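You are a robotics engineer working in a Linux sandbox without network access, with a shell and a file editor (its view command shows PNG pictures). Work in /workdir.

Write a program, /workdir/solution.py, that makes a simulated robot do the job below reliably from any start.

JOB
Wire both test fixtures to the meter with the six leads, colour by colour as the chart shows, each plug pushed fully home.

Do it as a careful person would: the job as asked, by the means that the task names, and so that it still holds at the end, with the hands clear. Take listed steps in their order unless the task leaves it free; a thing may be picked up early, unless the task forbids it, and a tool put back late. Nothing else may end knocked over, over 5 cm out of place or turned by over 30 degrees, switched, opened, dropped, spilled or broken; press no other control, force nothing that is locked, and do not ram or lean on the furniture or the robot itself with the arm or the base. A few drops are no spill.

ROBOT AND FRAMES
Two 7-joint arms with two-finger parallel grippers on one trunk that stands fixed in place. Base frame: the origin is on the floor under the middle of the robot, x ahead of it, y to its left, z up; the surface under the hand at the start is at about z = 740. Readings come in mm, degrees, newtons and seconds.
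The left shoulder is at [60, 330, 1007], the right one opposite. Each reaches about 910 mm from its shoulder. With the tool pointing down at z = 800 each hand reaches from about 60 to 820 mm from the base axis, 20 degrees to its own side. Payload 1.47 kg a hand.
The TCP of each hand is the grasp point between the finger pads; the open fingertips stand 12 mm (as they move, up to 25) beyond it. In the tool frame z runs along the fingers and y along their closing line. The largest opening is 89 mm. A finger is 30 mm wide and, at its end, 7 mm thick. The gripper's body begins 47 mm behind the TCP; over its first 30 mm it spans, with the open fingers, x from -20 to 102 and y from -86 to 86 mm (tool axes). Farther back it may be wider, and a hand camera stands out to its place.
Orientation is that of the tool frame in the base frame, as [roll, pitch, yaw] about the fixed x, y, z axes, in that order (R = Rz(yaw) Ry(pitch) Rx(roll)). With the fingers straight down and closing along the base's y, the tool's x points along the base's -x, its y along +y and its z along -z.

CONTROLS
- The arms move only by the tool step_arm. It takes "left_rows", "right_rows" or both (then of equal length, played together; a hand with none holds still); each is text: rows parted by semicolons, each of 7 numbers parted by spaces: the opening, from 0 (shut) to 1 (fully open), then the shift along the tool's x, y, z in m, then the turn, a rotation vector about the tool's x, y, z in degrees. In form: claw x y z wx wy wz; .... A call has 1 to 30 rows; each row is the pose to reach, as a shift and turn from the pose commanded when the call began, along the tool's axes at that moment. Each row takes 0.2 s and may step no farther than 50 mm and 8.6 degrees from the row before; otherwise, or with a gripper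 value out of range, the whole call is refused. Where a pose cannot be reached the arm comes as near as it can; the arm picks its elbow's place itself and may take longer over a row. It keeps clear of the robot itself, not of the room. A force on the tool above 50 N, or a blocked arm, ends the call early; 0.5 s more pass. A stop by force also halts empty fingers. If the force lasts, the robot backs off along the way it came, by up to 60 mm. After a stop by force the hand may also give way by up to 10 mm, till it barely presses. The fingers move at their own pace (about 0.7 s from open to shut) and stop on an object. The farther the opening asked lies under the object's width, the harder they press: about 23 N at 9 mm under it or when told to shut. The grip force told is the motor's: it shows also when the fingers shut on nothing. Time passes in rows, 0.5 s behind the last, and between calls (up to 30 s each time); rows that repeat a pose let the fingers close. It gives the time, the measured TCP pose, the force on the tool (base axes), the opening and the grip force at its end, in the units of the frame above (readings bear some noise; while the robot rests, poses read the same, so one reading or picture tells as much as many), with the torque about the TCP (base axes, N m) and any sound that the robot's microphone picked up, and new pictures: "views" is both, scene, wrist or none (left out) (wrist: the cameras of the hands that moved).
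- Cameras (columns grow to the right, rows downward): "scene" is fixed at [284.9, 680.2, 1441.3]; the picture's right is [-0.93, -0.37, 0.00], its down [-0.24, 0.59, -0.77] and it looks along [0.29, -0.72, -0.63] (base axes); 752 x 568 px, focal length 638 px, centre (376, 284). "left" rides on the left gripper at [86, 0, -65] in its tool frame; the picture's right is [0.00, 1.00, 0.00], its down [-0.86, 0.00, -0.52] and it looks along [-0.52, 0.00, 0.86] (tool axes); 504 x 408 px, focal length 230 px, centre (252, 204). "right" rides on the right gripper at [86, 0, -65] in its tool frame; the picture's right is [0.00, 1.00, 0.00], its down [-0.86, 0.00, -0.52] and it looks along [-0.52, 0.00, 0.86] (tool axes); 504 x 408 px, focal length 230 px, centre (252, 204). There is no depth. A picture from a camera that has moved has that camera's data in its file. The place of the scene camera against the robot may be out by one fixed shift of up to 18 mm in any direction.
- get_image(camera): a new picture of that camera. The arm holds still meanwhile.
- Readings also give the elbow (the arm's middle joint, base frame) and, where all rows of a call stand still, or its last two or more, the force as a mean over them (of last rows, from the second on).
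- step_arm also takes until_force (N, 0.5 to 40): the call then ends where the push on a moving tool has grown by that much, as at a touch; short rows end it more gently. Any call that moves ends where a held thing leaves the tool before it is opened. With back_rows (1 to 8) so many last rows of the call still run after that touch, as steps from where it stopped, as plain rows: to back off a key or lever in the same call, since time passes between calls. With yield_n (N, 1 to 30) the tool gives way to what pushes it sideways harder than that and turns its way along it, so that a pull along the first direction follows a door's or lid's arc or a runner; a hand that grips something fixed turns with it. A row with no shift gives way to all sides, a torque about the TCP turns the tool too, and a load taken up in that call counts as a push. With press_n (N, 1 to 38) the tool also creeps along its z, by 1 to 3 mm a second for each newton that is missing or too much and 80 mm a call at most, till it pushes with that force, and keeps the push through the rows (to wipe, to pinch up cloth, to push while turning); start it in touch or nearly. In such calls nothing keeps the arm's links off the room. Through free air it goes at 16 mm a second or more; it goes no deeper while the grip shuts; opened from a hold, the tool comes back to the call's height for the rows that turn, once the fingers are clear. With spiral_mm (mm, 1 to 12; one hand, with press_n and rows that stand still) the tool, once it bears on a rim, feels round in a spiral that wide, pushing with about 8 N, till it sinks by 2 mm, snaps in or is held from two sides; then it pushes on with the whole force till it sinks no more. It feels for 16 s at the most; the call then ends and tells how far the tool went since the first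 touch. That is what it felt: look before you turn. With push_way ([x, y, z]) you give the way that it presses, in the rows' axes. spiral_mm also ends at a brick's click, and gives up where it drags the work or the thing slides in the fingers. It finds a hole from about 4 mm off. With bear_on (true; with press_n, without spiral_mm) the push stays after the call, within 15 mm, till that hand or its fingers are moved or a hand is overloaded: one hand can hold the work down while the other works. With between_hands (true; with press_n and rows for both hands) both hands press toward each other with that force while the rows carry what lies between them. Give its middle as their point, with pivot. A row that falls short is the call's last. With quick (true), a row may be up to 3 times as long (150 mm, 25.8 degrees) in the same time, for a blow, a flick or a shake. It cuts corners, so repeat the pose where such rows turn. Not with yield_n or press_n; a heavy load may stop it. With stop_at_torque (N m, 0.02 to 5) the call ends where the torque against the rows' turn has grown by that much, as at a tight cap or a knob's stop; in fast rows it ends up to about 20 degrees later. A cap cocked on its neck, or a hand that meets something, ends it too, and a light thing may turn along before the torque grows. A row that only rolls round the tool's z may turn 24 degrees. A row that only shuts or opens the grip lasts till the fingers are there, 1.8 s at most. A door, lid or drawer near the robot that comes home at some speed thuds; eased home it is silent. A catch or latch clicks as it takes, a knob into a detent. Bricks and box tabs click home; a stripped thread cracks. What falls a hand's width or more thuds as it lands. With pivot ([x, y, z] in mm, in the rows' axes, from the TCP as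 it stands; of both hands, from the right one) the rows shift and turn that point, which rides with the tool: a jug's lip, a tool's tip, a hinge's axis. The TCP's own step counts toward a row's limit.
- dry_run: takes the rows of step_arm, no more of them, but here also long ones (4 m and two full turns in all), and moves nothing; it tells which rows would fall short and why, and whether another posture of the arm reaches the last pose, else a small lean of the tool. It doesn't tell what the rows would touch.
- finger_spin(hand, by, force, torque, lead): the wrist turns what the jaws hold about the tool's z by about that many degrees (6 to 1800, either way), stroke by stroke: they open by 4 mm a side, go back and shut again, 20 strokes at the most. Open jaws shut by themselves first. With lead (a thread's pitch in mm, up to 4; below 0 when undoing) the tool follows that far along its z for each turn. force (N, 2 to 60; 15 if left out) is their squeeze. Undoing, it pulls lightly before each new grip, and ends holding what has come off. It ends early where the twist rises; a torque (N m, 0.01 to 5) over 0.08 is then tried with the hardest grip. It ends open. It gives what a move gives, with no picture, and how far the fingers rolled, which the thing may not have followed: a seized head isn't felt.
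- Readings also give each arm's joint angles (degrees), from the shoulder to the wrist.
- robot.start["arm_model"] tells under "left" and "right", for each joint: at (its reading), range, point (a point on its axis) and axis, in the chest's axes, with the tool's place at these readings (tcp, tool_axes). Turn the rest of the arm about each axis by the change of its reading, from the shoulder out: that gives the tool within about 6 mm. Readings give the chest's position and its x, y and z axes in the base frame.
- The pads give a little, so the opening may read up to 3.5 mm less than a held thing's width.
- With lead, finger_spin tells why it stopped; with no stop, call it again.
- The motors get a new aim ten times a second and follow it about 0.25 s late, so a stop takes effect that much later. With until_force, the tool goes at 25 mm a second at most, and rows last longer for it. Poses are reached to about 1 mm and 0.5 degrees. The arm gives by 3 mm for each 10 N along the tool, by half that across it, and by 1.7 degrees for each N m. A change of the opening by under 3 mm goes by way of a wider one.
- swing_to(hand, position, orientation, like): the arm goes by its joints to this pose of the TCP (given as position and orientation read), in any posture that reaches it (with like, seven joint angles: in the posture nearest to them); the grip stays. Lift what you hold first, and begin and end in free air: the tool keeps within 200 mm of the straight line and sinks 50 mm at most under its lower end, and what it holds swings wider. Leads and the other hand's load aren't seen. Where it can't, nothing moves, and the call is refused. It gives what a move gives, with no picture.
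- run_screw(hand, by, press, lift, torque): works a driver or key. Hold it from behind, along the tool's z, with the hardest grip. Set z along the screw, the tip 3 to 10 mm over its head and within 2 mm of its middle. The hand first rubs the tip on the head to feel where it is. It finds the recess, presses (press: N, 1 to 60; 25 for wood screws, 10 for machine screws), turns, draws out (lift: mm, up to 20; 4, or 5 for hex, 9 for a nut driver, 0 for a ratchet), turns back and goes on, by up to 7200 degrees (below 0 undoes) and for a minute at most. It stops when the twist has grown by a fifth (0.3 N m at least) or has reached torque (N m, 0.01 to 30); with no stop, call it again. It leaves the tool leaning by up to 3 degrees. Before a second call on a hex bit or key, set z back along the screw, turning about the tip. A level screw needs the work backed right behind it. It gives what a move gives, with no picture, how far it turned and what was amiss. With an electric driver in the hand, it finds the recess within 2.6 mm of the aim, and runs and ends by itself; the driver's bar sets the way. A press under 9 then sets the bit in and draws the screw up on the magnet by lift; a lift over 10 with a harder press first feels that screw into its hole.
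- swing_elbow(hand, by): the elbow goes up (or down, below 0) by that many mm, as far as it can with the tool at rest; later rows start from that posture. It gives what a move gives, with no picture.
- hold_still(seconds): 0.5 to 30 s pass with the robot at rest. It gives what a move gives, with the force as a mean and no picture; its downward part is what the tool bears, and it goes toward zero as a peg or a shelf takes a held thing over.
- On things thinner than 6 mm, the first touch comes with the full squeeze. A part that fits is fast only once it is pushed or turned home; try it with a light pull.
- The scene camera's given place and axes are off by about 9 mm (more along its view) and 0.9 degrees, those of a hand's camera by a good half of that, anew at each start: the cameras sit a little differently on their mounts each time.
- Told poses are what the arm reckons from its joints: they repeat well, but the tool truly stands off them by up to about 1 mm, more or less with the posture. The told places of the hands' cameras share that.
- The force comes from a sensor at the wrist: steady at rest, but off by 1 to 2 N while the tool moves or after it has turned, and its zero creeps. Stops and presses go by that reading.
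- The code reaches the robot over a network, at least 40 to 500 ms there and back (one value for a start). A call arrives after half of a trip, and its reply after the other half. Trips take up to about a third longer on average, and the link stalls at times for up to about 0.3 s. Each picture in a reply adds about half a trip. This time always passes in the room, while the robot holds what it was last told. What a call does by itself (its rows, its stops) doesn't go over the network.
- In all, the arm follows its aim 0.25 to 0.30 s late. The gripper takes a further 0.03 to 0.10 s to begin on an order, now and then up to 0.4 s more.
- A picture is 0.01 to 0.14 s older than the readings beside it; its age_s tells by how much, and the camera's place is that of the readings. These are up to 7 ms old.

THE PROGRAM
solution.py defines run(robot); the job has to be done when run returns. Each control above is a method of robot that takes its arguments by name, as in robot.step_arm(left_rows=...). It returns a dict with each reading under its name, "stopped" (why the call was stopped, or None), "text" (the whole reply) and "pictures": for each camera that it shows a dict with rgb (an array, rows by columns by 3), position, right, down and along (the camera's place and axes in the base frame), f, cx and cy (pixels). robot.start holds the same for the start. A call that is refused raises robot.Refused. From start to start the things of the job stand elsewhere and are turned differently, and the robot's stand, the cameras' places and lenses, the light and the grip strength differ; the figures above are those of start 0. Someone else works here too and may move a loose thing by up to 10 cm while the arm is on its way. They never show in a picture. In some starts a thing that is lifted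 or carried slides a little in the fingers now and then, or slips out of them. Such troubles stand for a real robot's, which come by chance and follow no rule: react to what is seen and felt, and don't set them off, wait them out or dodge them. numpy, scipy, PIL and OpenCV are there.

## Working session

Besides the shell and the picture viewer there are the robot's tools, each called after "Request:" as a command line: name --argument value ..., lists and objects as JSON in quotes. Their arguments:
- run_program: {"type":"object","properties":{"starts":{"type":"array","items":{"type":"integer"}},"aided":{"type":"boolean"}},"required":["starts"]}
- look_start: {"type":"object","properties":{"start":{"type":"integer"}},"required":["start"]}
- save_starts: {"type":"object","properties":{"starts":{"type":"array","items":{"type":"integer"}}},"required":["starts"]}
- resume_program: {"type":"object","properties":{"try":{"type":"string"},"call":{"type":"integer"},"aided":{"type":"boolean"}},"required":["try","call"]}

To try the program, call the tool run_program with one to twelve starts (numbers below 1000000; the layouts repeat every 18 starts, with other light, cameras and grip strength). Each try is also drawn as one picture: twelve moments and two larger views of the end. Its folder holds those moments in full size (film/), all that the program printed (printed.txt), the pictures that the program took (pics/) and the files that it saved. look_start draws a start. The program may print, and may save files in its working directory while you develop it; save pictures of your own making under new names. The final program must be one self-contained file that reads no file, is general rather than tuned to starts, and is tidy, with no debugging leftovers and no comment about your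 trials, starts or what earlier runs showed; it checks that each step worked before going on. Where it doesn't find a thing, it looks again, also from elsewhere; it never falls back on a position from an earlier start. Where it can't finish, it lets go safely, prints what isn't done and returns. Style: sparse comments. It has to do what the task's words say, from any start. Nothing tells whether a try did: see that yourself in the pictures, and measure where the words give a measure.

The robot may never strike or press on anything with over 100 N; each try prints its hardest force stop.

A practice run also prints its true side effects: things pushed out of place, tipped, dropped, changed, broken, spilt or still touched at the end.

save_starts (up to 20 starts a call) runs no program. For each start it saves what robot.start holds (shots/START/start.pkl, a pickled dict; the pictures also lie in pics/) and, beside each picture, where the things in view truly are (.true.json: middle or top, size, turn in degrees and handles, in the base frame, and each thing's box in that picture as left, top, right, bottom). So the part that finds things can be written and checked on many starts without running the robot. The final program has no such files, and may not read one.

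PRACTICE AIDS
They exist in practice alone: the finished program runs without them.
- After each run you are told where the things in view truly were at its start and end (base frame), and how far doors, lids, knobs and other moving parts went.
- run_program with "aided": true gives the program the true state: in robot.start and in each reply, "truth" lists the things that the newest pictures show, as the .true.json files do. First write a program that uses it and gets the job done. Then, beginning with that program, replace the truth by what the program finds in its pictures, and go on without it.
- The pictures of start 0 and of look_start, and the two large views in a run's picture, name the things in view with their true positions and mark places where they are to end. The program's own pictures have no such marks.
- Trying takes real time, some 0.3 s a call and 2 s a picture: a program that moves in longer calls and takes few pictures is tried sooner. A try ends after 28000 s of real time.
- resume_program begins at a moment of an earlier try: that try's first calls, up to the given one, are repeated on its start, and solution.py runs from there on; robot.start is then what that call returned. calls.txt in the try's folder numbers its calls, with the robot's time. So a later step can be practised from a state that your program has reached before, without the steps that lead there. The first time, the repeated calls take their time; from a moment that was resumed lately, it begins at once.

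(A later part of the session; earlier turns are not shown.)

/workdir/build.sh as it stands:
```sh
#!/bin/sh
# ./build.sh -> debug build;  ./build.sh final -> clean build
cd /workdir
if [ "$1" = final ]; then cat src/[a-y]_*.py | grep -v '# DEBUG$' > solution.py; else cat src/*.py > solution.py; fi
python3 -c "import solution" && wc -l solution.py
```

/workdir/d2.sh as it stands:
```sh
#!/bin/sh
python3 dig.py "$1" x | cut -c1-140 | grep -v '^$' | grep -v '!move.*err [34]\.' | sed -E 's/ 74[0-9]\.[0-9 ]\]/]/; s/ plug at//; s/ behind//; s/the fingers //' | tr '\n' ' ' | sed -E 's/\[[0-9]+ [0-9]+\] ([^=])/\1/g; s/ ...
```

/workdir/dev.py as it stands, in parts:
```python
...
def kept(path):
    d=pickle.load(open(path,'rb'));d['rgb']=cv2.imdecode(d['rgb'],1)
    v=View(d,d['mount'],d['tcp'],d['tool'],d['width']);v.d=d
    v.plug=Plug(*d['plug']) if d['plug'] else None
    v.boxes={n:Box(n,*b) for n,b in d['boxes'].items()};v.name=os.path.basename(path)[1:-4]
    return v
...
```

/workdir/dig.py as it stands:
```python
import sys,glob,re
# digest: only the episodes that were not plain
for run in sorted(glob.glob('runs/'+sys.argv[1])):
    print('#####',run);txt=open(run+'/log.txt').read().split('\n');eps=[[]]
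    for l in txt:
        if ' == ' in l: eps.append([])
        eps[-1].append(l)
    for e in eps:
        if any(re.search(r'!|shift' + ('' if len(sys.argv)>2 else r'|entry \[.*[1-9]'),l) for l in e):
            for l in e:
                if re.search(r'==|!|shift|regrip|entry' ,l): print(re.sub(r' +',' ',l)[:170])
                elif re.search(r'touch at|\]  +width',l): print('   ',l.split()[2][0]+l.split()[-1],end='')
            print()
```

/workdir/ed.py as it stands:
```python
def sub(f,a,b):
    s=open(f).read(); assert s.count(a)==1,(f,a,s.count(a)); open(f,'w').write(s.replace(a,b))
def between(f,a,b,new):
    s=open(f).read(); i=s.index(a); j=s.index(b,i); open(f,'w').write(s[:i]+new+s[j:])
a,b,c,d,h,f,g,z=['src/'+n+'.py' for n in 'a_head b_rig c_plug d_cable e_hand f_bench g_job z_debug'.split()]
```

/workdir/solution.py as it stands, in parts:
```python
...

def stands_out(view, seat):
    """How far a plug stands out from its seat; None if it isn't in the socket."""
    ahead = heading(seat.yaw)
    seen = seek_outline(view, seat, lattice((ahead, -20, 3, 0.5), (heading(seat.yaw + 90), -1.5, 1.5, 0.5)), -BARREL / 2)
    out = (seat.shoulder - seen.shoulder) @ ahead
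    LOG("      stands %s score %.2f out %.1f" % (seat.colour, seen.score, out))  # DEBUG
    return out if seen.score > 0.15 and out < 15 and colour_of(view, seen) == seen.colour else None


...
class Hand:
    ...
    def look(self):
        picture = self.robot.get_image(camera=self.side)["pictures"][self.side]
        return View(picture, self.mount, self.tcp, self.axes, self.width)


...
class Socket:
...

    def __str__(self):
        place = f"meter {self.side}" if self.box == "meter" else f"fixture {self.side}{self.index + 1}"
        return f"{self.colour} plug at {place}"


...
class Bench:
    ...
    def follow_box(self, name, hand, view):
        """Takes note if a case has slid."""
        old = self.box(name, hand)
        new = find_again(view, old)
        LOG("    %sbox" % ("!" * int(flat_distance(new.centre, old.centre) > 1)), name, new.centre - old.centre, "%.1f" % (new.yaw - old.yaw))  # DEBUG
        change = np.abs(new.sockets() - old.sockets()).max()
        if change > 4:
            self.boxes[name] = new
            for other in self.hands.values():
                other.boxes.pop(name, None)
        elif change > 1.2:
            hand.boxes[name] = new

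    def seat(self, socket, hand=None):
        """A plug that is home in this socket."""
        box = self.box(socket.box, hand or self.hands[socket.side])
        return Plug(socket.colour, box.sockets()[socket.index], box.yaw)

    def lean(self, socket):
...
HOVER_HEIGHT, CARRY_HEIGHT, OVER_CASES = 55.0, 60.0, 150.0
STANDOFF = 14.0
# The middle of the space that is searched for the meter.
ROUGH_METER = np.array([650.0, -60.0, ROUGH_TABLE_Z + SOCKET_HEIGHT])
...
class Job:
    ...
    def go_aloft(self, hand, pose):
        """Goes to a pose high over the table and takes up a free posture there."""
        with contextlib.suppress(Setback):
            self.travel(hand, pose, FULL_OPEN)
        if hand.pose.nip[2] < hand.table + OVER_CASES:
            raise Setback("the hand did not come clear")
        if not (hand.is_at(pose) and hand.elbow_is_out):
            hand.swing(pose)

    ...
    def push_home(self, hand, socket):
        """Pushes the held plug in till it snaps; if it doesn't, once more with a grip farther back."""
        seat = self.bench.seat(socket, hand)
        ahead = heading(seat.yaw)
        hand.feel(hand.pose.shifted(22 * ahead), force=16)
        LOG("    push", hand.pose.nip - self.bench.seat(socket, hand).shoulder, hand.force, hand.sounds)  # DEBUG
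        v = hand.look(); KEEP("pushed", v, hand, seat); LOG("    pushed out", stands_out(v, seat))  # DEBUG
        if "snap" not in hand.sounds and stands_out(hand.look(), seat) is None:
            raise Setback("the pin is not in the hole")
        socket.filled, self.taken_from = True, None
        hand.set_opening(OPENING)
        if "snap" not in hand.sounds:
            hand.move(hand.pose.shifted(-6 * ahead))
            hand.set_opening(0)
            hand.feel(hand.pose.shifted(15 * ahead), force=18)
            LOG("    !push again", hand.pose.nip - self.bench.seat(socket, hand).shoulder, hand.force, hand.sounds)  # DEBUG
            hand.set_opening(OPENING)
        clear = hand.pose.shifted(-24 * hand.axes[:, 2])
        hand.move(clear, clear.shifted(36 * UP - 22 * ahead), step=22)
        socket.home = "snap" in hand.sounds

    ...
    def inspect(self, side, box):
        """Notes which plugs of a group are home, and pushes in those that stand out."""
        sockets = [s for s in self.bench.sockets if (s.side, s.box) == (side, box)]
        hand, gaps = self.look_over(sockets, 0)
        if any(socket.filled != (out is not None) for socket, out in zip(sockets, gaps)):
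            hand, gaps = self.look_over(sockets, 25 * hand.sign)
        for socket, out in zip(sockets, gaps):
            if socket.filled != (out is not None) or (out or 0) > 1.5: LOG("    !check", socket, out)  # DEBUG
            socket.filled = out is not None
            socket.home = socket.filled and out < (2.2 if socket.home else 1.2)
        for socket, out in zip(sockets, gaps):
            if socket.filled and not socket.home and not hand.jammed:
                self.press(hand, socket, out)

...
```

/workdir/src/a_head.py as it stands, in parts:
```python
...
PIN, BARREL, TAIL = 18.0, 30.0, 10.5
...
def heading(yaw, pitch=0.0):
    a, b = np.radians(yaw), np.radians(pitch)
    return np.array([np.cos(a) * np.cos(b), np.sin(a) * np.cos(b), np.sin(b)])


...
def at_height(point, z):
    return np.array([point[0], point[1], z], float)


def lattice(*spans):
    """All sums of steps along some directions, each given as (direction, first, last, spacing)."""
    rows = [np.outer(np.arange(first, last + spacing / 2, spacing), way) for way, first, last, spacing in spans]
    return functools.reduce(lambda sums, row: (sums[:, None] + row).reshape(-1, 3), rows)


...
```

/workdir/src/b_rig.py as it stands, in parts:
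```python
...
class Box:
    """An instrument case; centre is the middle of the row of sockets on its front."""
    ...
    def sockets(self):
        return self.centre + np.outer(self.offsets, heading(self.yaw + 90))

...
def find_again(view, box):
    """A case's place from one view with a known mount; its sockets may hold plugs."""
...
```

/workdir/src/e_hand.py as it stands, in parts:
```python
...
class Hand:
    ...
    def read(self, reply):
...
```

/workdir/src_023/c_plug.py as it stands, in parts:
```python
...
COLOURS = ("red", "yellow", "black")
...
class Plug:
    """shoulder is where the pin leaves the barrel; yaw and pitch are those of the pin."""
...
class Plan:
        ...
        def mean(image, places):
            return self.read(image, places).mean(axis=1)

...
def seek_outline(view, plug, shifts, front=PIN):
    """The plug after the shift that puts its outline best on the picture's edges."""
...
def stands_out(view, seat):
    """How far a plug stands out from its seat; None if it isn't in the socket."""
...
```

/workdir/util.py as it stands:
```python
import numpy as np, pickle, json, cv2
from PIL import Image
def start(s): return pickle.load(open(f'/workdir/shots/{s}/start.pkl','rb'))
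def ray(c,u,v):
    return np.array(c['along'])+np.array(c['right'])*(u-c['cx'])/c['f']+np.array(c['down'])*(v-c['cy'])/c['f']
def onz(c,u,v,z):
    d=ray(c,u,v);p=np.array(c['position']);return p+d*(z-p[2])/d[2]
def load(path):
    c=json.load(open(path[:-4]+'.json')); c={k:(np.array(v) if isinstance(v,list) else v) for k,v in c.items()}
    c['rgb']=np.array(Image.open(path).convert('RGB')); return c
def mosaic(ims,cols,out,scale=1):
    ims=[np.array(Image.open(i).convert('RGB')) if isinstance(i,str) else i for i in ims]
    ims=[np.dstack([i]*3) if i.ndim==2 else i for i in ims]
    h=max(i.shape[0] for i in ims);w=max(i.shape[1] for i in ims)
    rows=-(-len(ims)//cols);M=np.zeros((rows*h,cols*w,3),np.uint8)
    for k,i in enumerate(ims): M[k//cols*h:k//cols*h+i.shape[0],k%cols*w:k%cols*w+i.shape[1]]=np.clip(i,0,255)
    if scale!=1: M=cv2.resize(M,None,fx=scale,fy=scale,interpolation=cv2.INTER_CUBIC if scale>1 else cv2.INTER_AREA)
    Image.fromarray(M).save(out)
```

```bash
cd /workdir; ./d2.sh '024*' 250
```

```text
# runs/024_start55 
# runs/024_start56 
# runs/024_start60 
[178] black fixture A2 [596. -45.] -25.0 left tilt 6 skew 0 room 9.0 entry [0. 0.] t0.6 w12.9!probe [ 1.4 -0.3 0.5] [-1.3 -0.2 0.7] tilt 6 [-0. -0.5 0. ] lean -0 
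# runs/024_start61 
[221] black fixture A2 [483.8 33.] -10.0 left tilt 6 skew 0 room 18.3 entry [0. 0.] t1.9 w12.7!probe [ 2.2 -0.1 0.5] [-0.4 0.5 1.3] tilt 6 [-0.9 0.2 0. ] lean -0 
# runs/024_start62 
[114] red meter B [ 548.5 -245.2] 40.0 right tilt 10 skew -12 room -1.0 entry [-0. 6.] t2.0 w12.7!SETBACK the pin is not in the hole 
[167] red meter B [ 555. -235.8] 25.0 shift: right hold 115, skew 0 tilt 1 room 5.2, by [-50. 0. 0.] yaw -130 turn 0 t1.1 w1.6!jerk after 39 [ 2.8 -0.2 0.4] !jerk after 2 [ 2.2 -0.3 0.4] !check yellow meter B 2.000000000000012 
[296] red meter A [590.2 150.5] 80.0 shift: left hold 5, skew 48 tilt 1 room -1.0, by [-39.8 -49.9 0. ] yaw -52 turn 13 t-0.5 w12.4 
# runs/024_start63 
[118] black meter B [ 475.5 -289.5] -55.0 right tilt 6 skew 0 room -1.0 entry [ 6. -24.] t0.3 t0.1 w0.0!SETBACK shut on nothing 
[159] black meter B [ 494. -260.2] -15.0 right tilt 6 skew 0 room -1.0 entry [ 0. 33.] t3.2 w2.4!SETBACK did not close on the plug 
[177] black meter B [ 492.2 -266.] -20.0 shift: right hold 110, skew 0 tilt 1 room 29.5, by [-70.7 -84.3 0. ] yaw -132 turn 0 t0.4 w2.0 
[196] black meter B [ 413. -287.] 40.0 right tilt 6 skew -12 room -1.0 entry [0. 0.] t-0.2 w12.8!probe [ 2.2 0.2 -0.5] [-1.1 0. 0.9] tilt 6 [-0.6 0.1 0. ] lean 0 
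# runs/024_start65 
# runs/024_start66 
# runs/024_start69 
[55] yellow meter B [522.2 3.3] 30.0 right tilt 6 skew 0 room 4.4 entry [0. 0.] t0.3 w12.8!probe [1.8 0.6 0.4] [-0.6 -0.4 0.5] tilt 6 [-0.6 0.1 0. ] lean 0 
[119] red fixture B3 [ 538. -199.] 10.0 shift: right hold 75, skew 0 tilt 1 room -1.0, by [ -71.2 -100.2 0. ] yaw 5 turn -60 t3.2!SETBACK came down on something 
[133] red meter B [ 572. -138.] -10.0 shift: right hold 45, skew 0 tilt 1 room 13.4, by [-49.5 2.8 0. ] yaw -6 turn -3 t0.5 w2.8 
[152] red fixture B3 [ 537.5 -199.] 0.0 shift: right hold 200, skew 0 tilt 1 room 4.1, by [-32.1 38.3 0. ] yaw -21 turn 0 t0.4 w2.0 
# runs/024_start70 
# runs/024_start76 
[217] yellow meter A [541. -80.8] -20.0 left tilt 6 skew 0 room -1.0 entry [ 48. -33.] !SETBACK a cable does not give way 
[251] yellow fixture A3 [573. 16.] -75.0 shift: left hold 220, skew 0 tilt 1 room 9.6, by [-80.3 -95.8 0. ] yaw 48 turn 0 t0.7 w2.2 
[270] yellow fixture A3 [540.5 69.5] -35.0 left tilt 6 skew 0 room -1.0 entry [6. 0.] t1.0 t0.9 w12.9!probe [ 3.8 -0.1 0.2] [-0.4 0.2 0.7] tilt 6 [-0.5 -0. 0. ] lean -8 !probe [9.3 0. 1.3] [-4.7 2.5 0.2] tilt 6 [-0.4 -0.1 0. ] lean -8 
[298] yellow meter A [521.8 -63.] -55.0 left tilt 6 skew 0 room -1.0 entry [-51. 0.] t1.0 t0.9 w12.9!box A [ 0.8 -1.1 0. ] 0.8 
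# runs/024_start82 
[95] red meter B [ 537. -221.5] 35.0 right tilt None skew None room -1.0 entry None shift: right hold 0, skew 0 tilt 1 room -1.0, by [-67.9 184.8 0. ] yaw 36 turn -54 t3.7 w12.3!jerk after 131 [ 1. -1.6 1.6] !jerk after 7 [ 2.4 -2.8 0.6] 
[117] red meter B [ 493.2 -124.5] 25.0 right tilt 6 skew 0 room -1.0 entry [-45. -0.] t1.7 t2.1 w4.8!SETBACK did not close on the plug 
[273] yellow meter A [468. 52.2] -45.0 left tilt 6 skew 0 room -1.0 entry [ 3. -15.] t0.4 t0.3 w12.9!probe [ 0.9 -0.3 1.5] [0. 0. 0.5] tilt 6 [-0.2 0.7 0. ] lean 0 
```

View /workdir/runs/024_start62/film.png

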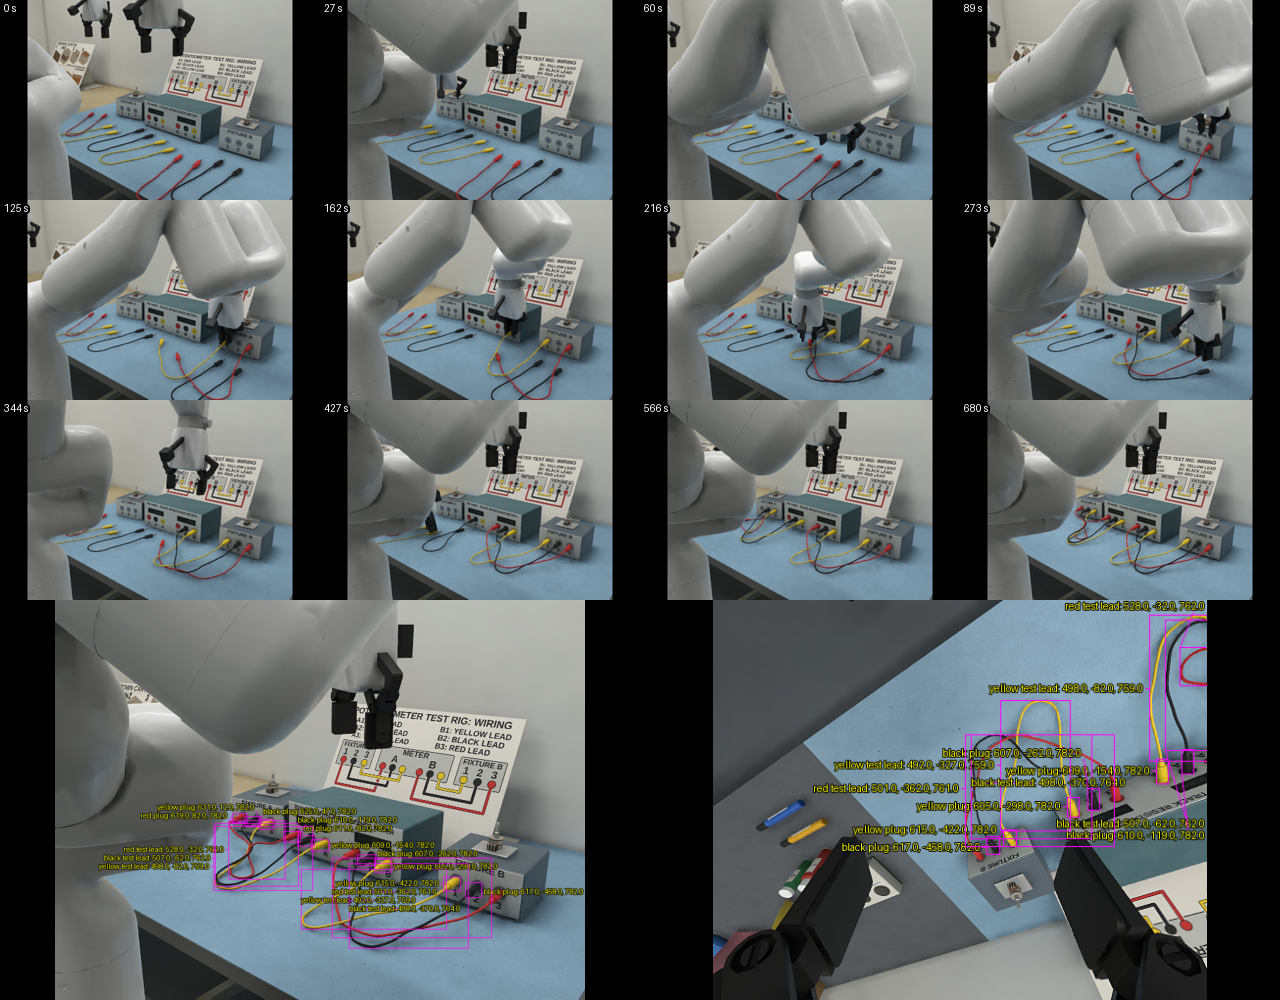

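```bash
cd /workdir && sed -n '/^\[114 /,/^\[146 /p' runs/024_start62/log.txt | cut -c1-170; grep -A3 "box meter" runs/024_start62/log.txt | cut -c1-80 | tr '\n' ' ' | sed 's/  */ /g; s/--/\n/g'; echo; python3 - <<'E'
import glob,re
from collections import Counter
C=Counter()
for f in glob.glob('runs/02[134]*/log.txt'):
    L=open(f).read().split('\n')
    for i,l in enumerate(L):
        if re.search(r' !?box ',l):
            for m in L[i+1:i+4]:
                k=re.search(r'stands (\w+) score (\S+) out (\S+)',m)
                if k and float(k[2])>.3:
                    C[float(k[3])]+=1
                    if float(k[3])>=1: print(f[5:16],l.split('box')[1],m)
print(sorted(C.items()))
E
```

```text
[114 207]   seen r(548,-245,40|0.92)
[114 207]   links [94.]
[114 207]   seen b(541,-154,-15|0.95) b(559,-93,-15|0.91) b(524,-506,-15|0.89)
[114 207]   links [ 0.  0. 88.]
[114 207]   plan r-245>m3:1.57 b-506>B1:2.46
[114 207] == red plug at meter B [ 548.5 -245.2  746.1] 40.0
[116 212]     hover [ 552.  -241.9  746.1] yaw 39.3 pitch 0.0 score 1.00 
[116 212]     right tilt 10 skew -12 room -1.0 entry [-0.  6.]
[120 219]     touch at 2.0
[122 222]     width 12.7
[125 224]     grip [ 556.  -234.2  767.2] yaw 27.3 pitch 0.0 score 0.63 
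[128 230]     carried [ 575.5 -226.4  782.1] yaw -1.5 pitch 0.1 score 0.00 
[128 230]     slide -1.0 0.3 width 12.7
[128 230]       hole score 0.94
[130 235]     probe [10.7 -0.2  1. ] [-3.8 -0.3  1.5] tilt 10 [-1.1  0.1  0. ] lean 0
[131 236]     push [-33.    0.3  -1.4] [-3.1  0.4  0.8] 
[132 236]       stands red score 0.15 out 6.0
[132 236]     pushed out None
[133 236]       stands red score 0.15 out 6.0
[133 236]     !SETBACK the pin is not in the hole
[143 260]     box B [-0.1 -0.2  0. ] 0.1
[143 260]       stands yellow score 0.61 out 0.0
[143 260]       stands black score 0.01 out -3.0
[143 260]       stands red score 0.47 out 0.0
[145 263]     box meter [-0.  0. -0.] -0.0
[145 263]       stands red score 0.00 out -0.5
[145 263]       stands black score 0.51 out -1.0
[145 263]       stands yellow score 0.58 out 0.0
[147 266]   seen r(555,-236,25|0.97)
[147 266]   links [95.]
[147 266]   seen b(533,-517,-30|0.99) b(542,-154,-15|0.94) b(559,-93,-15|0.93)
[147 266]   links [87.  0.  0.]
[147 266]   plan r-236>m3:0.87 b-517>B1:1.25
[147 266] == black plug at fixture B2 [ 533.2 -516.8  746.1] -30.0
[149 271]     hover [ 538.2 -520.   746.1] yaw -30.0 pitch 0.0 score 0.91 
[149 271]     right tilt 6 skew 0 room 9.8 entry [0. 0.]
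[152 277]     touch at 1.9
[154 279]     width 12.7
[156 281]     grip [ 537.6 -520.   767.9] yaw -29.9 pitch 0.0 score 0.91 
[159 289]     carried [ 584.1 -460.2  782.1] yaw 2.0 pitch -0.1 score 0.00 
[159 289]     slide 1.1 0.1 width 12.7
[159 289]       hole score 0.95
[161 293]     probe [11.   0.4 -0. ] [-2.6  0.7  0.7] tilt 6 [-0.9 -0.2  0. ] lean 0
[162 295]     push [-19.1  -1.1  -2.4] [-1.3  0.7 -0.2] snap
[163 295]       stands black score 0.49 out -0.5
[163 295]     pushed out -0.5000000000000187
[167 301]   seen r(555,-236,25|0.97)
[167 301]   links [94.]
[167 301]   plan r-236>m3:0.32
[167 301] == red plug at meter B [ 555.  -235.8  746.1] 25.0
[167 301]     shift: right hold 115 behind, skew 0 tilt 1 room 5.2, by [-50.   0.   0.] yaw -130 turn 0
[171 314]     touch at 1.1
[173 316]     width 1.6
[176 320]     !jerk after 39 [ 2.8 -0.2  0.4]
[177 321]     !jerk after 2 [ 2.2 -0.3  0.4]
[184 338]     box B [-0.  -0.1  0. ] 0.0
[184 338]       stands yellow score 0.61 out -0.5
[184 338]       stands black score 0.48 out -1.0
[184 338]       stands red score 0.45 out 0.0
[186 342]     box meter [-0.1 -0.2 -0. ] 0.0
[186 342]       stands red score 0.00 out -3.0
[186 342]       stands black score 0.52 out -1.0
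[186 342]       stands yellow score 0.60 out 2.0
[186 342]     !check yellow plug at meter B 2.000000000000012
[188 344]   seen r(527,-228,30|0.97)
[188 344]   links [94.]
[188 344]   plan r-228>m3:0.10
[188 344] == red plug at meter B [ 527.  -228.   746.1] 30.0
[190 348]     hover [ 531.9 -225.3  746.1] yaw 29.9 pitch 0.0 score 1.00 
[190 348]     right tilt 6 skew 0 room 21.2 entry [0. 0.]
[193 355]     touch at 1.6
[195 357]     width 12.7
[197 358]     grip [ 530.9 -225.5  767.3] yaw 30.4 pitch 0.0 score 0.75 
[200 366]     carried [ 575.7 -225.5  781.7] yaw -1.2 pitch 0.2 score 0.00 
[200 366]     slide -0.4 0.1 width 12.7
[200 366]       hole score 0.92
[202 370]     probe [11.5 -0.3  0.3] [-2.2 -0.8  0.7] tilt 6 [-0.9 -0.1  0. ] lean 0
[203 372]     push [-17.8   0.1  -2.4] [-1.1 -0.1 -0.8] snap
[204 372]       stands red score 0.24 out 1.0
[204 372]     pushed out 1.000000000000006
[207 378]     swing right [-124.4, 50.5, 135.0, 128.1, -32.9, 91.6, -128.3]
[211 383]   seen r(549,200,25|0.94) r(574,141,25|0.80)
[211 383]   seen y(480,-28,-25|0.99) y(507,30,-20|0.97)
[211 383]   seen b(542,-152,-15|0.96) b(560,-91,-15|0.94)
[211 383]   plan b-152>m1:0.68 r200>A0:1.05 y-28>m2:1.57 y30>A2:1.57
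[211 383] == black plug at meter A [ 542.2 -152.2  746.7] -15.0
[213 388]     hover [ 547.3 -154.6  746.7] yaw -16.0 pitch 0.0 score 0.67 
[213 388]     left tilt 6 skew 0 room 24.7 entry [0. 0.]
[216 395]     touch at 1.0
[218 397]     width 12.7
[220 398]     grip [ 548.4 -154.6  768.2] yaw -16.1 pitch 0.0 score 0.91 
[223 405]     carried [ 578.7 -118.6  782.1] yaw -0.9 pitch 0.0 score 0.00 
[223 405]     slide -0.3 -0.2 width 12.7
[223 405]       hole score 0.95
[225 410]     probe [11.2 -0.5 -0. ] [-2.4  0.9 -1.8] tilt 6 [-1.4  0.3  0. ] lean 0
[226 412]     push [-18.6   0.7  -2.6] [-1.2  0.3 -0.8] snap
[227 412]       stands black score 0.43 out -2.0
[227 412]     pushed out -2.0000000000000226
[231 417]   seen r(550,200,25|0.94) r(576,142,25|0.87)
[231 417]   seen y(480,-28,-25|0.99) y(508,30,-20|0.97)
[231 417]   seen b(561,-90,-20|0.96)
[231 417]   links [86.]
[231 417]   plan y-28>m2:0.83 r200>A0:1.20 y30>A2:1.74 y30>m2:2.08
[231 417] == yellow plug at meter A [479.8 -28.  746.7] -25.0
[233 422]     hover [484.6 -30.6 746.7] yaw -24.9 pitch 0.0 score 1.00 
[233 422]     left tilt 10 skew 0 room 4.3 entry [0. 0.]
[236 429]     touch at 1.0
[238 431]     width 12.7
[240 432]     grip [485.2 -31.9 768.7] yaw -24.8 pitch 0.0 score 0.98 
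[243 444]     carried [ 578.4 -154.3  782.4] yaw -1.0 pitch -0.3 score 0.00 
[243 444]     slide 0.9 -0.2 width 12.7
[243 444]       hole score 0.99
[245 448]     probe [10.5 -0.5 -0.6] [-2.5 -0.6 -1.5] tilt 10 [-1.1  0.1  0. ] lean 0
[246 450]     push [-18.9   0.7  -2.2] [-2.2 -0.8 -1.1] snap
[247 450]       stands yellow score 0.30 out 0.0
[247 450]     pushed out 0.0
[251 456]   seen r(548,200,35|0.91) r(572,138,35|0.74)
[251 456]   seen y(526,41,-10|0.97)
[251 456]   links [91.]
[251 456]   seen b(562,-90,-20|0.98)
[251 456]   links [84.]
[251 456]   plan y41>A2:0.59 r200>A0:1.19 b-90>A1:1.59 r138>m0:2.01
[251 456] == yellow plug at fixture A3 [525.5  41.2 746.7] -10.0
[253 460]     hover [530.7  40.3 746.7] yaw -10.7 pitch 0.0 score 1.00 
[253 460]     left tilt 6 skew 0 room 19.9 entry [0. 0.]
[256 466]     touch at 0.8
[258 469]     width 12.4
[260 470]     grip [530.5  41.1 768.7] yaw -10.6 pitch 0.0 score 0.98 
[263 478]     carried [600.9   5.4 782.4] yaw 9.5 pitch -0.2 score 0.00 
[263 478]     slide 0.6 -0.4 width 12.4
[263 478]       hole score 0.97
[265 483]     probe [10.8  1.9  0.4] [-2.8  0.9  0.7] tilt 6 [-1.  -0.2  0. ] lean -12
[266 485]     push [-17.9  -3.5  -3.1] [-1.   0.  -0.7] snap
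[267 485]       stands yellow score 0.29 out 0.0
[267 485]     pushed out 0.0
[270 490]     swing left [-18.1, 27.4, 69.0, 96.4, -19.8, 79.1, -125.4]
[272 491]   seen r(542,192,65|0.96) r(588,133,80|0.50)
[272 491]   seen b(562,-91,-20|0.97)
[272 491]   links [83.]
[274 495]   seen r(590,150,80|0.95) r(542,192,65|0.95)
[274 495]   plan b-91>A1:2.18 r192>A0:2.63 r150>m0:3.26 r150>A0:3.31
[274 495] == black plug at fixture A2 [561.8 -90.8 746.7] -20.0
[276 499]     hover [567.  -93.  746.7] yaw -19.1 pitch 0.0 score 0.88 
[276 499]     left tilt 6 skew 0 room 4.2 entry [0. 0.]
[279 505]     touch at 0.9
[281 507]     width 12.7
[283 509]     grip [567.5 -93.6 768.8] yaw -19.5 pitch 0.0 score 0.63 
[286 520]     carried [594.9  41.6 782.1] yaw 9.9 pitch -0.1 score 0.00 
[286 520]     slide -1.4 -0.3 width 12.7
[286 520]       hole score 0.96
[288 524]     probe [11.3  1.9  0.5] [-2.3  0.1  0.3] tilt 6 [-1.  -0.3  0. ] lean -0
[289 527]     push [-18.   -2.9  -2.4] [-1.8 -0.1 -0.7] snap
[290 527]       stands black score 0.42 out -2.0
[290 527]     pushed out -1.9999999999999938
[294 532]   seen r(542,192,65|0.96) r(587,132,80|0.48)
[296 535]   seen r(590,150,80|0.96) r(542,192,65|0.94)
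[296 535]   plan r150>m0:1.90 r192>A0:2.27 r150>A0:2.95 r192>m0:3.86
[296 535] == red plug at meter A [590.2 150.5 746.7] 80.0
[296 535]     shift: left hold 5 behind, skew 48 tilt 1 room -1.0, by [-39.8 -49.9   0. ] yaw -52 turn 13
[300 547]     touch at -0.5
[302 550]     width 12.4
[311 569]     box A [ 0.1 -0.   0. ] 0.0
[311 569]       stands red score 0.01 out 0.0
[311 569]       stands black score 0.41 out -1.5
[311 569]       stands yellow score 0.53 out 0.0
[313 572]     box meter [-0.5  0.3  0. ] -0.1
[313 572]       stands red score 0.01 out -1.5
[313 572]       stands black score 0.46 out -1.5
[313 572]       stands yellow score 0.52 out 0.0
[315 574]   seen r(541,192,70|0.94) r(546,105,130|0.90)
[315 574]   plan r192>A0:2.41 r105>m0:2.75 r192>m0:3.62 r105>A0:3.80
[315 574] == red plug at fixture A1 [541.  191.5 746.7] 70.0
[317 578]     hover [543.2 196.9 746.7] yaw 67.5 pitch 0.0 score 1.00 
[317 578]     left tilt 6 skew 0 room 43.8 entry [0. 0.]
[320 585]     touch at 0.9
[322 587]     width 12.7
[324 588]     grip [544.2 196.  768.9] yaw 67.3 pitch 0.0 score 0.94 
[327 598]     carried [588.8  77.  782. ] yaw 9.4 pitch -0.1 score 0.00 
[327 598]     slide 1.5 1.0 width 12.7
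[327 598]       hole score 0.96
[329 603]     probe [11.4  1.8 -0.2] [-2.4 -0.9 -2.2] tilt 6 [-1.  -0.1  0. ] lean -0
[330 605]     push [-19.   -3.2  -3.2] [-1.8 -0.4 -0.7] snap
[331 605]       stands red score 0.23 out 0.0
[331 605]     pushed out 0.0
[335 610]   seen r(540,121,105|0.95)
[335 610]   links [93.]
[335 610]   plan r121>m0:0.59
[335 610] == red plug at meter A [540.2 120.8 746.7] 105.0
[337 616]     hover [537.8 126.7 746.7] yaw 107.0 pitch 0.0 score 1.00 
[337 616]     left tilt 6 skew -12 room 21.5 entry [0. 0.]
[340 622]     touch at 0.7
[342 624]     width 12.4
[344 625]     grip [541.1 127.2 768.4] yaw 95.0 pitch 0.0 score 1.00 
[347 639]     carried [579.2 -82.2 782.3] yaw -1.0 pitch 0.0 score 0.00 
[347 639]     slide 1.2 1.2 width 12.4
[347 639]       hole score 0.94
[349 643]     probe [11.3 -0.5 -0.2] [-2.3  1.  -1.3] tilt 6 [-1.   0.3  0. ] lean 0
[350 645]     push [-19.8   0.7  -2.8] [-0.8  0.6 -0.8] snap
[351 645]       stands red score 0.22 out 0.0
[351 645]     pushed out 0.0
[355 650]     box A [0.1 0.1 0. ] 0.1
[355 650]       stands red score 0.41 out -0.5
[355 650]       stands black score 0.38 out -1.5
[355 650]       stands yellow score 0.54 out -0.5
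[357 653]     box meter [-0.4  0.5  0. ] -0.1
[357 653]       stands red score 0.41 out -0.5
[357 653]       stands black score 0.45 out -1.5
[357 653]       stands yellow score 0.53 out -0.0
[361 662]     box B [-0.4 -0.2  0. ] 0.0
[361 662]       stands yellow score 0.61 out 0.0
[361 662]       stands black score 0.51 out -0.5
[361 662]       stands red score 0.47 out 0.0
[363 665]     box meter [-0.  -0.3 -0. ] 0.2
[363 665]       stands red score 0.47 out -0.5
[363 665]       stands black score 0.54 out -1.0
[363 665]       stands yellow score 0.60 out 1.5
[145 263] box meter [-0. 0. -0.] -0.0 [145 263] stands red score 0.00 out -0.5 [145 263] stands black score 0.51 out -1.0 [145 263] stands yellow score 0.58 out 0.0 
 [186 342] box meter [-0.1 -0.2 -0. ] 0.0 [186 342] stands red score 0.00 out -3.0 [186 342] stands black score 0.52 out -1.0 [186 342] stands yellow score 0.60 out 2.0 
 [313 572] box meter [-0.5 0.3 0. ] -0.1 [313 572] stands red score 0.01 out -1.5 [313 572] stands black score 0.46 out -1.5 [313 572] stands yellow score 0.52 out 0.0 
 [357 653] box meter [-0.4 0.5 0. ] -0.1 [357 653] stands red score 0.41 out -0.5 [357 653] stands black score 0.45 out -1.5 [357 653] stands yellow score 0.53 out -0.0 
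 [363 665] box meter [-0. -0.3 -0. ] 0.2 [363 665] stands red score 0.47 out -0.5 [363 665] stands black score 0.54 out -1.0 [363 665] stands yellow score 0.60 out 1.5 
023_start44  A [-0.1  0.4  0. ] -0.1 [554 1010]       stands red score 0.47 out 1.0
023_start44  A [-0.1  0.2  0. ] 0.0 [578 1053]       stands red score 0.47 out 1.0
024_start62  meter [-0.1 -0.2 -0. ] 0.0 [186 342]       stands yellow score 0.60 out 2.0
024_start62  meter [-0.  -0.3 -0. ] 0.2 [363 665]       stands yellow score 0.60 out 1.5
023_start58  meter [-0.3 -0.2  0. ] 0.2 [426 902]       stands yellow score 0.56 out 1.5
[(-2.5, 2), (-2.0, 22), (-1.5, 77), (-1.0, 134), (-0.5, 169), (0.0, 158), (0.5, 26), (1.0, 2), (1.5, 2), (2.0, 1)]
```

```bash
cd /workdir && cat > t24.py <<'E'
from dev import *
import dev
dev.LOG=lambda *a:0
from collections import defaultdict
old=edge_images
def lin(view,colour):
    b,p=old(view,colour)
    return (np.exp(b/0.7)/70 if colour=='black' else b),p
def so(view, seat):
    ahead = heading(seat.yaw)
    seen = seek_outline(view, seat, lattice((ahead, -20, 3, 0.2), (heading(seat.yaw + 90), -1.5, 1.5, 0.5)), -BARREL / 2)
    return (seat.shoulder - seen.shoulder) @ ahead, seen.score
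R=[]
for f in sorted(glob.glob('runs/02[134]*/v*_check.pkl')):
    if 'start64' in f: continue
    v=kept(f); p=v.d['extra'][1][1]
    b=min(v.boxes.values(),key=lambda b:np.linalg.norm(b.sockets()-p,axis=1).min())
    b=Box(b.name,at_height(b.centre,p[2]),b.yaw)
    try: nb=find_again(v,b)
    except Setback: continue
    for e in v.d['extra']:
        seat=Plug(*e);k=np.linalg.norm(b.sockets()-seat.shoulder,axis=1).argmin()
        s2=Plug(e[0],nb.sockets()[k],nb.yaw)
        dev.edge_images=old
        if stands_out(v,s2) is None: continue
        a=so(v,seat);a2=so(v,s2)
        dev.edge_images=lin
        a3=so(v,s2)
        R.append((f[5:-10],e[0],b.is_meter,a[0],a2[0],a3[0],a3[1]))
pickle.dump(R,open('tmp/R.pkl','wb'))
np.set_printoptions(precision=2)
for c in COLOURS:
    for m in (0,1):
        X=np.array([r[3:] for r in R if r[1]==c and r[2]==m])
        print(c,m,len(X),'mean',X.mean(0),'std',X.std(0),'p98',np.percentile(X,98,axis=0),'min',X.min(0))
for r in sorted(R,key=lambda r:-r[5])[:14]:print(r[:3],np.array(r[3:]))
E
python3 t24.py
```

```text
red 0 98 mean [-0.18 -0.13 -0.13  0.46] std [0.39 0.32 0.32 0.03] p98 [0.8  0.81 0.81 0.53] min [-1.2  -0.6  -0.6   0.39]
red 1 81 mean [-0.42 -0.41 -0.41  0.46] std [0.34 0.25 0.25 0.03] p98 [0.08 0.08 0.08 0.53] min [-1.8  -1.   -1.    0.37]
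yellow 0 110 mean [-0.33 -0.26 -0.26  0.6 ] std [0.37 0.27 0.27 0.03] p98 [0.4  0.2  0.2  0.65] min [-1.4  -1.   -1.    0.51]
yellow 1 95 mean [-0.03 -0.06 -0.06  0.58] std [0.5  0.42 0.42 0.04] p98 [1.62 1.65 1.65 0.65] min [-1.4  -0.8  -0.8   0.48]
black 0 96 mean [-1.1  -1.05 -0.35  0.37] std [0.35 0.31 0.29 0.05] p98 [-0.38 -0.4   0.2   0.46] min [-2.2  -2.   -1.    0.24]
black 1 88 mean [-1.18 -1.28 -0.53  0.4 ] std [0.38 0.34 0.28 0.05] p98 [-0.4  -0.75  0.    0.47] min [-2.2 -2.2 -1.2  0.3]
('024_start62/v186', 'yellow', True) [2.2 2.  2.  0.6]
('024_start62/v363', 'yellow', True) [1.6 2.  2.  0.6]
('023_start58/v426', 'yellow', True) [1.8  1.6  1.6  0.56]
('023_start44/v501', 'red', False) [0.6  1.   1.   0.45]
('023_start44/v578', 'red', False) [0.8  1.   1.   0.47]
('023_start44/v554', 'red', False) [0.8  0.8  0.8  0.47]
('023_start44/v462', 'red', False) [0.8  0.6  0.6  0.46]
('023_start44/v514', 'red', False) [0.6  0.6  0.6  0.46]
('023_start44/v535', 'red', False) [0.2  0.6  0.6  0.45]
('023_start44/v436', 'red', False) [0.4  0.4  0.4  0.47]
('023_start44/v449', 'red', False) [0.4  0.4  0.4  0.46]
('023_start44/v466', 'red', False) [0.6  0.4  0.4  0.46]
('024_start61/v293', 'yellow', True) [0.2  0.4  0.4  0.48]
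('021_start1001/v280', 'black', False) [-1.   -0.8   0.4   0.43]
```

```bash
cd /workdir && python3 - <<'E'
from ed import *
sub(c,'lattice((ahead, -20, 3, 0.5), (heading(seat.yaw + 90), -1.5, 1.5, 0.5)), -BARREL / 2)','lattice((ahead, -20, 3, 0.2), (heading(seat.yaw + 90), -1.5, 1.5, 0.5)), -BARREL / 2)')
sub(c,'''    out = (seat.shoulder - seen.shoulder) @ ahead
''','''    # A black plug's edges are found a little inside it.
    out = (seat.shoulder - seen.shoulder) @ ahead + 0.9 * (seat.colour == "black")
''')
sub(c,'''def stands_out(view, seat):
    """How far a plug stands out from its seat; None if it isn't in the socket."""''','''def stands_out(view, seat, most=15.0):
    """How far a plug stands out from its seat; None if it isn't in the socket."""''')
sub(c,'out < 15 and','out < most and')
sub(f,'''    def __str__(self):
''','''    def seat(self, box):
        """A plug that is home in this socket."""
        return Plug(self.colour, box.sockets()[self.index], box.yaw)

    def __str__(self):
''')
sub(f,'''        """A plug that is home in this socket."""
        box = self.box(socket.box, hand or self.hands[socket.side])
        return Plug(socket.colour, box.sockets()[socket.index], box.yaw)
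''','''        return socket.seat(self.box(socket.box, hand or self.hands[socket.side]))
''')
sub(f,'''        """Takes note if a case has slid."""
        old = self.box(name, hand)
        new = find_again(view, old)
''','''        """A case as this view shows it; takes note if it has slid."""
        new = old = self.box(name, hand)
        with contextlib.suppress(Setback):
            new = find_again(view, old)
''')
sub(f,'''            hand.boxes[name] = new
''','''            hand.boxes[name] = new
        return new
''')
sub(g,'''        with contextlib.suppress(Setback):
            self.bench.follow_box(sockets[0].box, hand, view)
        return hand, [stands_out(view, self.bench.seat(socket, hand)) for socket in sockets]
''','''        box = self.bench.follow_box(sockets[0].box, hand, view)
        return hand, [stands_out(view, socket.seat(box)) for socket in sockets]
''')
sub(g,'(out or 0) > 1.5','(out or 0) > 0.7')
sub(g,'out < (2.2 if socket.home else 1.2)','out < HOME_WITHIN')
sub(g,'STANDOFF = 14.0\n','STANDOFF, HOME_WITHIN = 14.0, 0.75\n')
sub(g,'stands_out(hand.look(), seat) is None','stands_out(hand.look(), seat, most=5) is None')
E
./build.sh; cat inject.py | head -40; cat > inject2.py <<'E'


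_look_over = Job.look_over
_done = set()
def look_over(self, sockets, aside):
    hand, gaps = _look_over(self, sockets, aside)
    key = (sockets[0].side, sockets[0].box)
    if all(s.filled for s in self.bench.sockets) and key not in _done:
        _done.add(key)
        gaps = [1.0] * 3
    return hand, gaps
Job.look_over = look_over
E
cat inject2.py >> solution.py
```

```text
1704 solution.py


def _inject():
    n = {"carry": 0, "push": 0}
    carry, push_home, read = Job.carry, Job.push_home, Hand.read

    def carry2(self, hand, goal):
        n["carry"] += 1
        if n["carry"] in (2, 7, 11):
            if n["carry"] == 2:
                hand.move(hand.pose.toward(goal, 0.5).at_height(800))
            else:
                carry(self, hand, goal)
            LOG("    !INJECT drop")
            hand.set_opening(22); hand.set_opening(22); hand.set_opening(0)
        carry(self, hand, goal)

    def push2(self, hand, socket):
        n["push"] += 1
        if n["push"] in (1, 4, 9):
            LOG("    !INJECT half in")
            ahead = heading(hand.pose.yaw)
            hand.move(hand.pose.shifted({1: 0, 4: 3, 9: 1}[n["push"]] * ahead))
            hand.set_opening(OPENING)
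            clear = hand.pose.shifted(-24 * hand.axes[:, 2])
            hand.move(clear, clear.shifted(36 * UP - 22 * ahead), step=22)
            socket.filled, self.taken_from, socket.home = True, None, n["push"] == 9
            return
        push_home(self, hand, socket)

    def read2(self, reply):
        read(self, reply)
        job = DBG.get("job")
        if job and self.side == "left" and sum(s.home for s in job.bench.sockets) >= 11:
            n["jam"] = True
        if n.get("jam") and self.side == "left":
            self.width = 0.0
    Job.carry, Job.push_home, Hand.read = carry2, push2, read2
```

Request:
run_program --starts '[62,65,56,60]' --aided true

```text
start 62: the program ran to its end; ended at 903 s after 538 calls; force stops 0; side effects: none; picture: runs/025_start62/film.png
truly, at the start (base frame, mm): red test lead middle [446.0, 117.0, 743.0]; red plug middle [552.0, 202.0, 746.0], turned -64.0 degrees; red plug middle [580.0, 145.0, 746.0], turned -67.0 degrees; black test lead middle [429.0, -87.0, 743.0]; black plug middle [565.0, -93.0, 746.0], turned -106.0 degrees; black plug middle [547.0, -154.0, 746.0], turned -106.0 degrees; yellow test lead middle [377.0, 54.0, 743.0]; yellow plug middle [511.0, 29.0, 746.0], turned -112.0 degrees; yellow plug middle [484.0, -30.0, 746.0], turned -115.0 degrees; yellow test lead middle [401.0, -194.0, 743.0]; yellow plug middle [535.0, -220.0, 746.0], turned -115.0 degrees; yellow plug middle [508.0, -278.0, 746.0], turned -115.0 degrees; black test lead middle [401.0, -456.0, 743.0]; black plug middle [536.0, -441.0, 746.0], turned -98.0 degrees; black plug middle [528.0, -505.0, 746.0], turned -98.0 degrees; red test lead middle [355.0, -374.0, 743.0]
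truly, at the end (base frame, mm): red test lead middle [517.0, -14.0, 759.0]; red plug middle [619.0, 82.0, 782.0], turned -80.0 degrees; red plug middle [611.0, -83.0, 782.0], turned -91.0 degrees; black test lead middle [504.0, -59.0, 760.0]; black plug middle [626.0, 47.0, 782.0], turned -80.0 degrees; black plug middle [610.0, -119.0, 782.0], turned -91.0 degrees; yellow test lead middle [496.0, -67.0, 759.0]; yellow plug middle [632.0, 11.0, 782.0], turned -81.0 degrees; yellow plug middle [609.0, -155.0, 782.0], turned -91.0 degrees; yellow test lead middle [497.0, -320.0, 759.0]; yellow plug middle [607.0, -299.0, 782.0], turned -91.0 degrees; yellow plug middle [615.0, -422.0, 782.0], turned -88.0 degrees; black test lead middle [491.0, -373.0, 762.0]; black plug middle [607.0, -262.0, 782.0], turned -91.0 degrees; black plug middle [617.0, -458.0, 782.0], turned -88.0 degrees; red test lead middle [502.0, -362.0, 761.0]
All twelve plugs are home.

start 65: the program ran to its end; ended at 933 s after 467 calls; force stops 0; side effects: none; picture: runs/025_start65/film.png
truly, at the start (base frame, mm): red test lead middle [510.0, 110.0, 743.0]; red plug middle [623.0, 186.0, 746.0], turned -69.0 degrees; red plug middle [645.0, 126.0, 746.0], turned -69.0 degrees; black test lead middle [510.0, -178.0, 744.0]; black plug middle [616.0, -91.0, 746.0], turned -67.0 degrees; black plug middle [642.0, -149.0, 746.0], turned -67.0 degrees; yellow test lead middle [463.0, 35.0, 743.0]; yellow plug middle [595.0, 28.0, 746.0], turned -104.0 degrees; yellow plug middle [586.0, -32.0, 746.0], turned -107.0 degrees; yellow test lead middle [511.0, -209.0, 744.0]; yellow plug middle [646.0, -224.0, 746.0], turned -110.0 degrees; yellow plug middle [625.0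, -284.0, 746.0], turned -106.0 degrees; black test lead middle [439.0, -518.0, 743.0]; black plug middle [569.0, -477.0, 746.0], turned -86.0 degrees; black plug middle [573.0, -541.0, 746.0], turned -86.0 degrees; red test lead middle [521.0, -329.0, 743.0]
truly, at the end (base frame, mm): red test lead middle [609.0, -37.0, 764.0]; red plug middle [706.0, 83.0, 782.0], turned -65.0 degrees; red plug middle [699.0, -85.0, 782.0], turned -89.0 degrees; black test lead middle [588.0, -46.0, 759.0]; black plug middle [721.0, 51.0, 782.0], turned -65.0 degrees; black plug middle [700.0, -121.0, 782.0], turned -89.0 degrees; yellow test lead middle [598.0, -83.0, 763.0]; yellow plug middle [736.0, 18.0, 782.0], turned -65.0 degrees; yellow plug middle [701.0, -157.0, 782.0], turned -89.0 degrees; yellow test lead middle [581.0, -348.0, 758.0]; yellow plug middle [704.0, -301.0, 782.0], turned -89.0 degrees; yellow plug middle [714.0, -411.0, 782.0], turned -104.0 degrees; black test lead middle [622.0, -305.0, 771.0]; black plug middle [704.0, -265.0, 782.0], turned -89.0 degrees; black plug middle [705.0, -445.0, 782.0], turned -104.0 degrees; red test lead middle [585.0, -349.0, 758.0]
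Checking side B: the pin is not in the hole
All twelve plugs are home.

start 56: the program ran to its end; ended at 759 s after 470 calls; force stops 0; side effects: none; picture: runs/025_start56/film.png
truly, at the start (base frame, mm): red test lead middle [324.0, 230.0, 743.0]; red plug middle [453.0, 270.0, 746.0], turned -86.0 degrees; red plug middle [459.0, 205.0, 746.0], turned -87.0 degrees; black test lead middle [346.0, 2.0, 743.0]; black plug middle [446.0, 94.0, 746.0], turned -61.0 degrees; black plug middle [477.0, 38.0, 746.0], turned -61.0 degrees; yellow test lead middle [395.0, 222.0, 743.0]; yellow plug middle [532.0, 259.0, 746.0], turned -88.0 degrees; yellow plug middle [523.0, 195.0, 746.0], turned -83.0 degrees; yellow test lead middle [363.0, -83.0, 743.0]; yellow plug middle [494.0, -36.0, 746.0], turned -82.0 degrees; yellow plug middle [494.0, -98.0, 746.0], turned -91.0 degrees; black test lead middle [297.0, -337.0, 743.0]; black plug middle [418.0, -275.0, 746.0], turned -76.0 degrees; black plug middle [433.0, -337.0, 746.0], turned -76.0 degrees; red test lead middle [345.0, -133.0, 744.0]
truly, at the end (base frame, mm): red test lead middle [447.0, 213.0, 759.0]; red plug middle [575.0, 305.0, 782.0], turned -93.0 degrees; red plug middle [566.0, 116.0, 782.0], turned -90.0 degrees; black test lead middle [447.0, 170.0, 761.0]; black plug middle [573.0, 269.0, 782.0], turned -93.0 degrees; black plug middle [566.0, 80.0, 782.0], turned -90.0 degrees; yellow test lead middle [447.0, 152.0, 761.0]; yellow plug middle [571.0, 233.0, 782.0], turned -93.0 degrees; yellow test lead middle [441.0, -129.0, 758.0]; yellow plug middle [566.0, -100.0, 782.0], turned -90.0 degrees; yellow plug middle [570.0, -196.0, 782.0], turned -106.0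 degrees; black test lead middle [468.0, -118.0, 768.0]; black plug middle [566.0, -64.0, 782.0], turned -90.0 degrees; black plug middle [560.0, -231.0, 782.0], turned -106.0 degrees; red test lead middle [441.0, -133.0, 761.0]; red plug middle [566.0, -28.0, 782.0], turned -90.0 degrees
All twelve plugs are home.

start 60: the program ran to its end; ended at 695 s after 469 calls; force stops 0; side effects: none; picture: runs/025_start60/film.png
truly, at the start (base frame, mm): red test lead middle [472.0, 221.0, 743.0]; red plug middle [608.0, 213.0, 746.0], turned -107.0 degrees; red plug middle [590.0, 152.0, 746.0], turned -107.0 degrees; black test lead middle [467.0, -23.0, 743.0]; black plug middle [600.0, -48.0, 746.0], turned -113.0 degrees; black plug middle [574.0, -107.0, 746.0], turned -117.0 degrees; yellow test lead middle [471.0, 60.0, 743.0]; yellow plug middle [608.0, 60.0, 746.0], turned -102.0 degrees; yellow plug middle [592.0, -2.0, 746.0], turned -107.0 degrees; yellow test lead middle [437.0, -191.0, 743.0]; yellow plug middle [570.0, -166.0, 746.0], turned -93.0 degrees; yellow plug middle [568.0, -229.0, 746.0], turned -93.0 degrees; black test lead middle [430.0, -468.0, 744.0]; black plug middle [565.0, -444.0, 746.0], turned -92.0 degrees; black plug middle [560.0, -508.0, 746.0], turned -95.0 degrees; red test lead middle [480.0, -419.0, 743.0]
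truly, at the end (base frame, mm): red test lead middle [537.0, 45.0, 760.0]; red plug middle [665.0, 138.0, 782.0], turned -74.0 degrees; red plug middle [660.0, -30.0, 782.0], turned -92.0 degrees; black test lead middle [542.0, 13.0, 759.0]; black plug middle [675.0, 103.0, 782.0], turned -74.0 degrees; black plug middle [658.0, -66.0, 782.0], turned -92.0 degrees; yellow test lead middle [547.0, -14.0, 761.0]; yellow plug middle [685.0, 69.0, 782.0], turned -74.0 degrees; yellow plug middle [657.0, -102.0, 782.0], turned -92.0 degrees; yellow test lead middle [538.0, -308.0, 756.0]; yellow plug middle [652.0, -246.0, 782.0], turned -93.0 degrees; yellow plug middle [678.0, -351.0, 782.0], turned -86.0 degrees; black test lead middle [584.0, -275.0, 773.0]; black plug middle [653.0, -210.0, 782.0], turned -92.0 degrees; black plug middle [681.0, -387.0, 782.0], turned -86.0 degrees; red test lead middle [556.0, -304.0, 759.0]
All twelve plugs are home.
```

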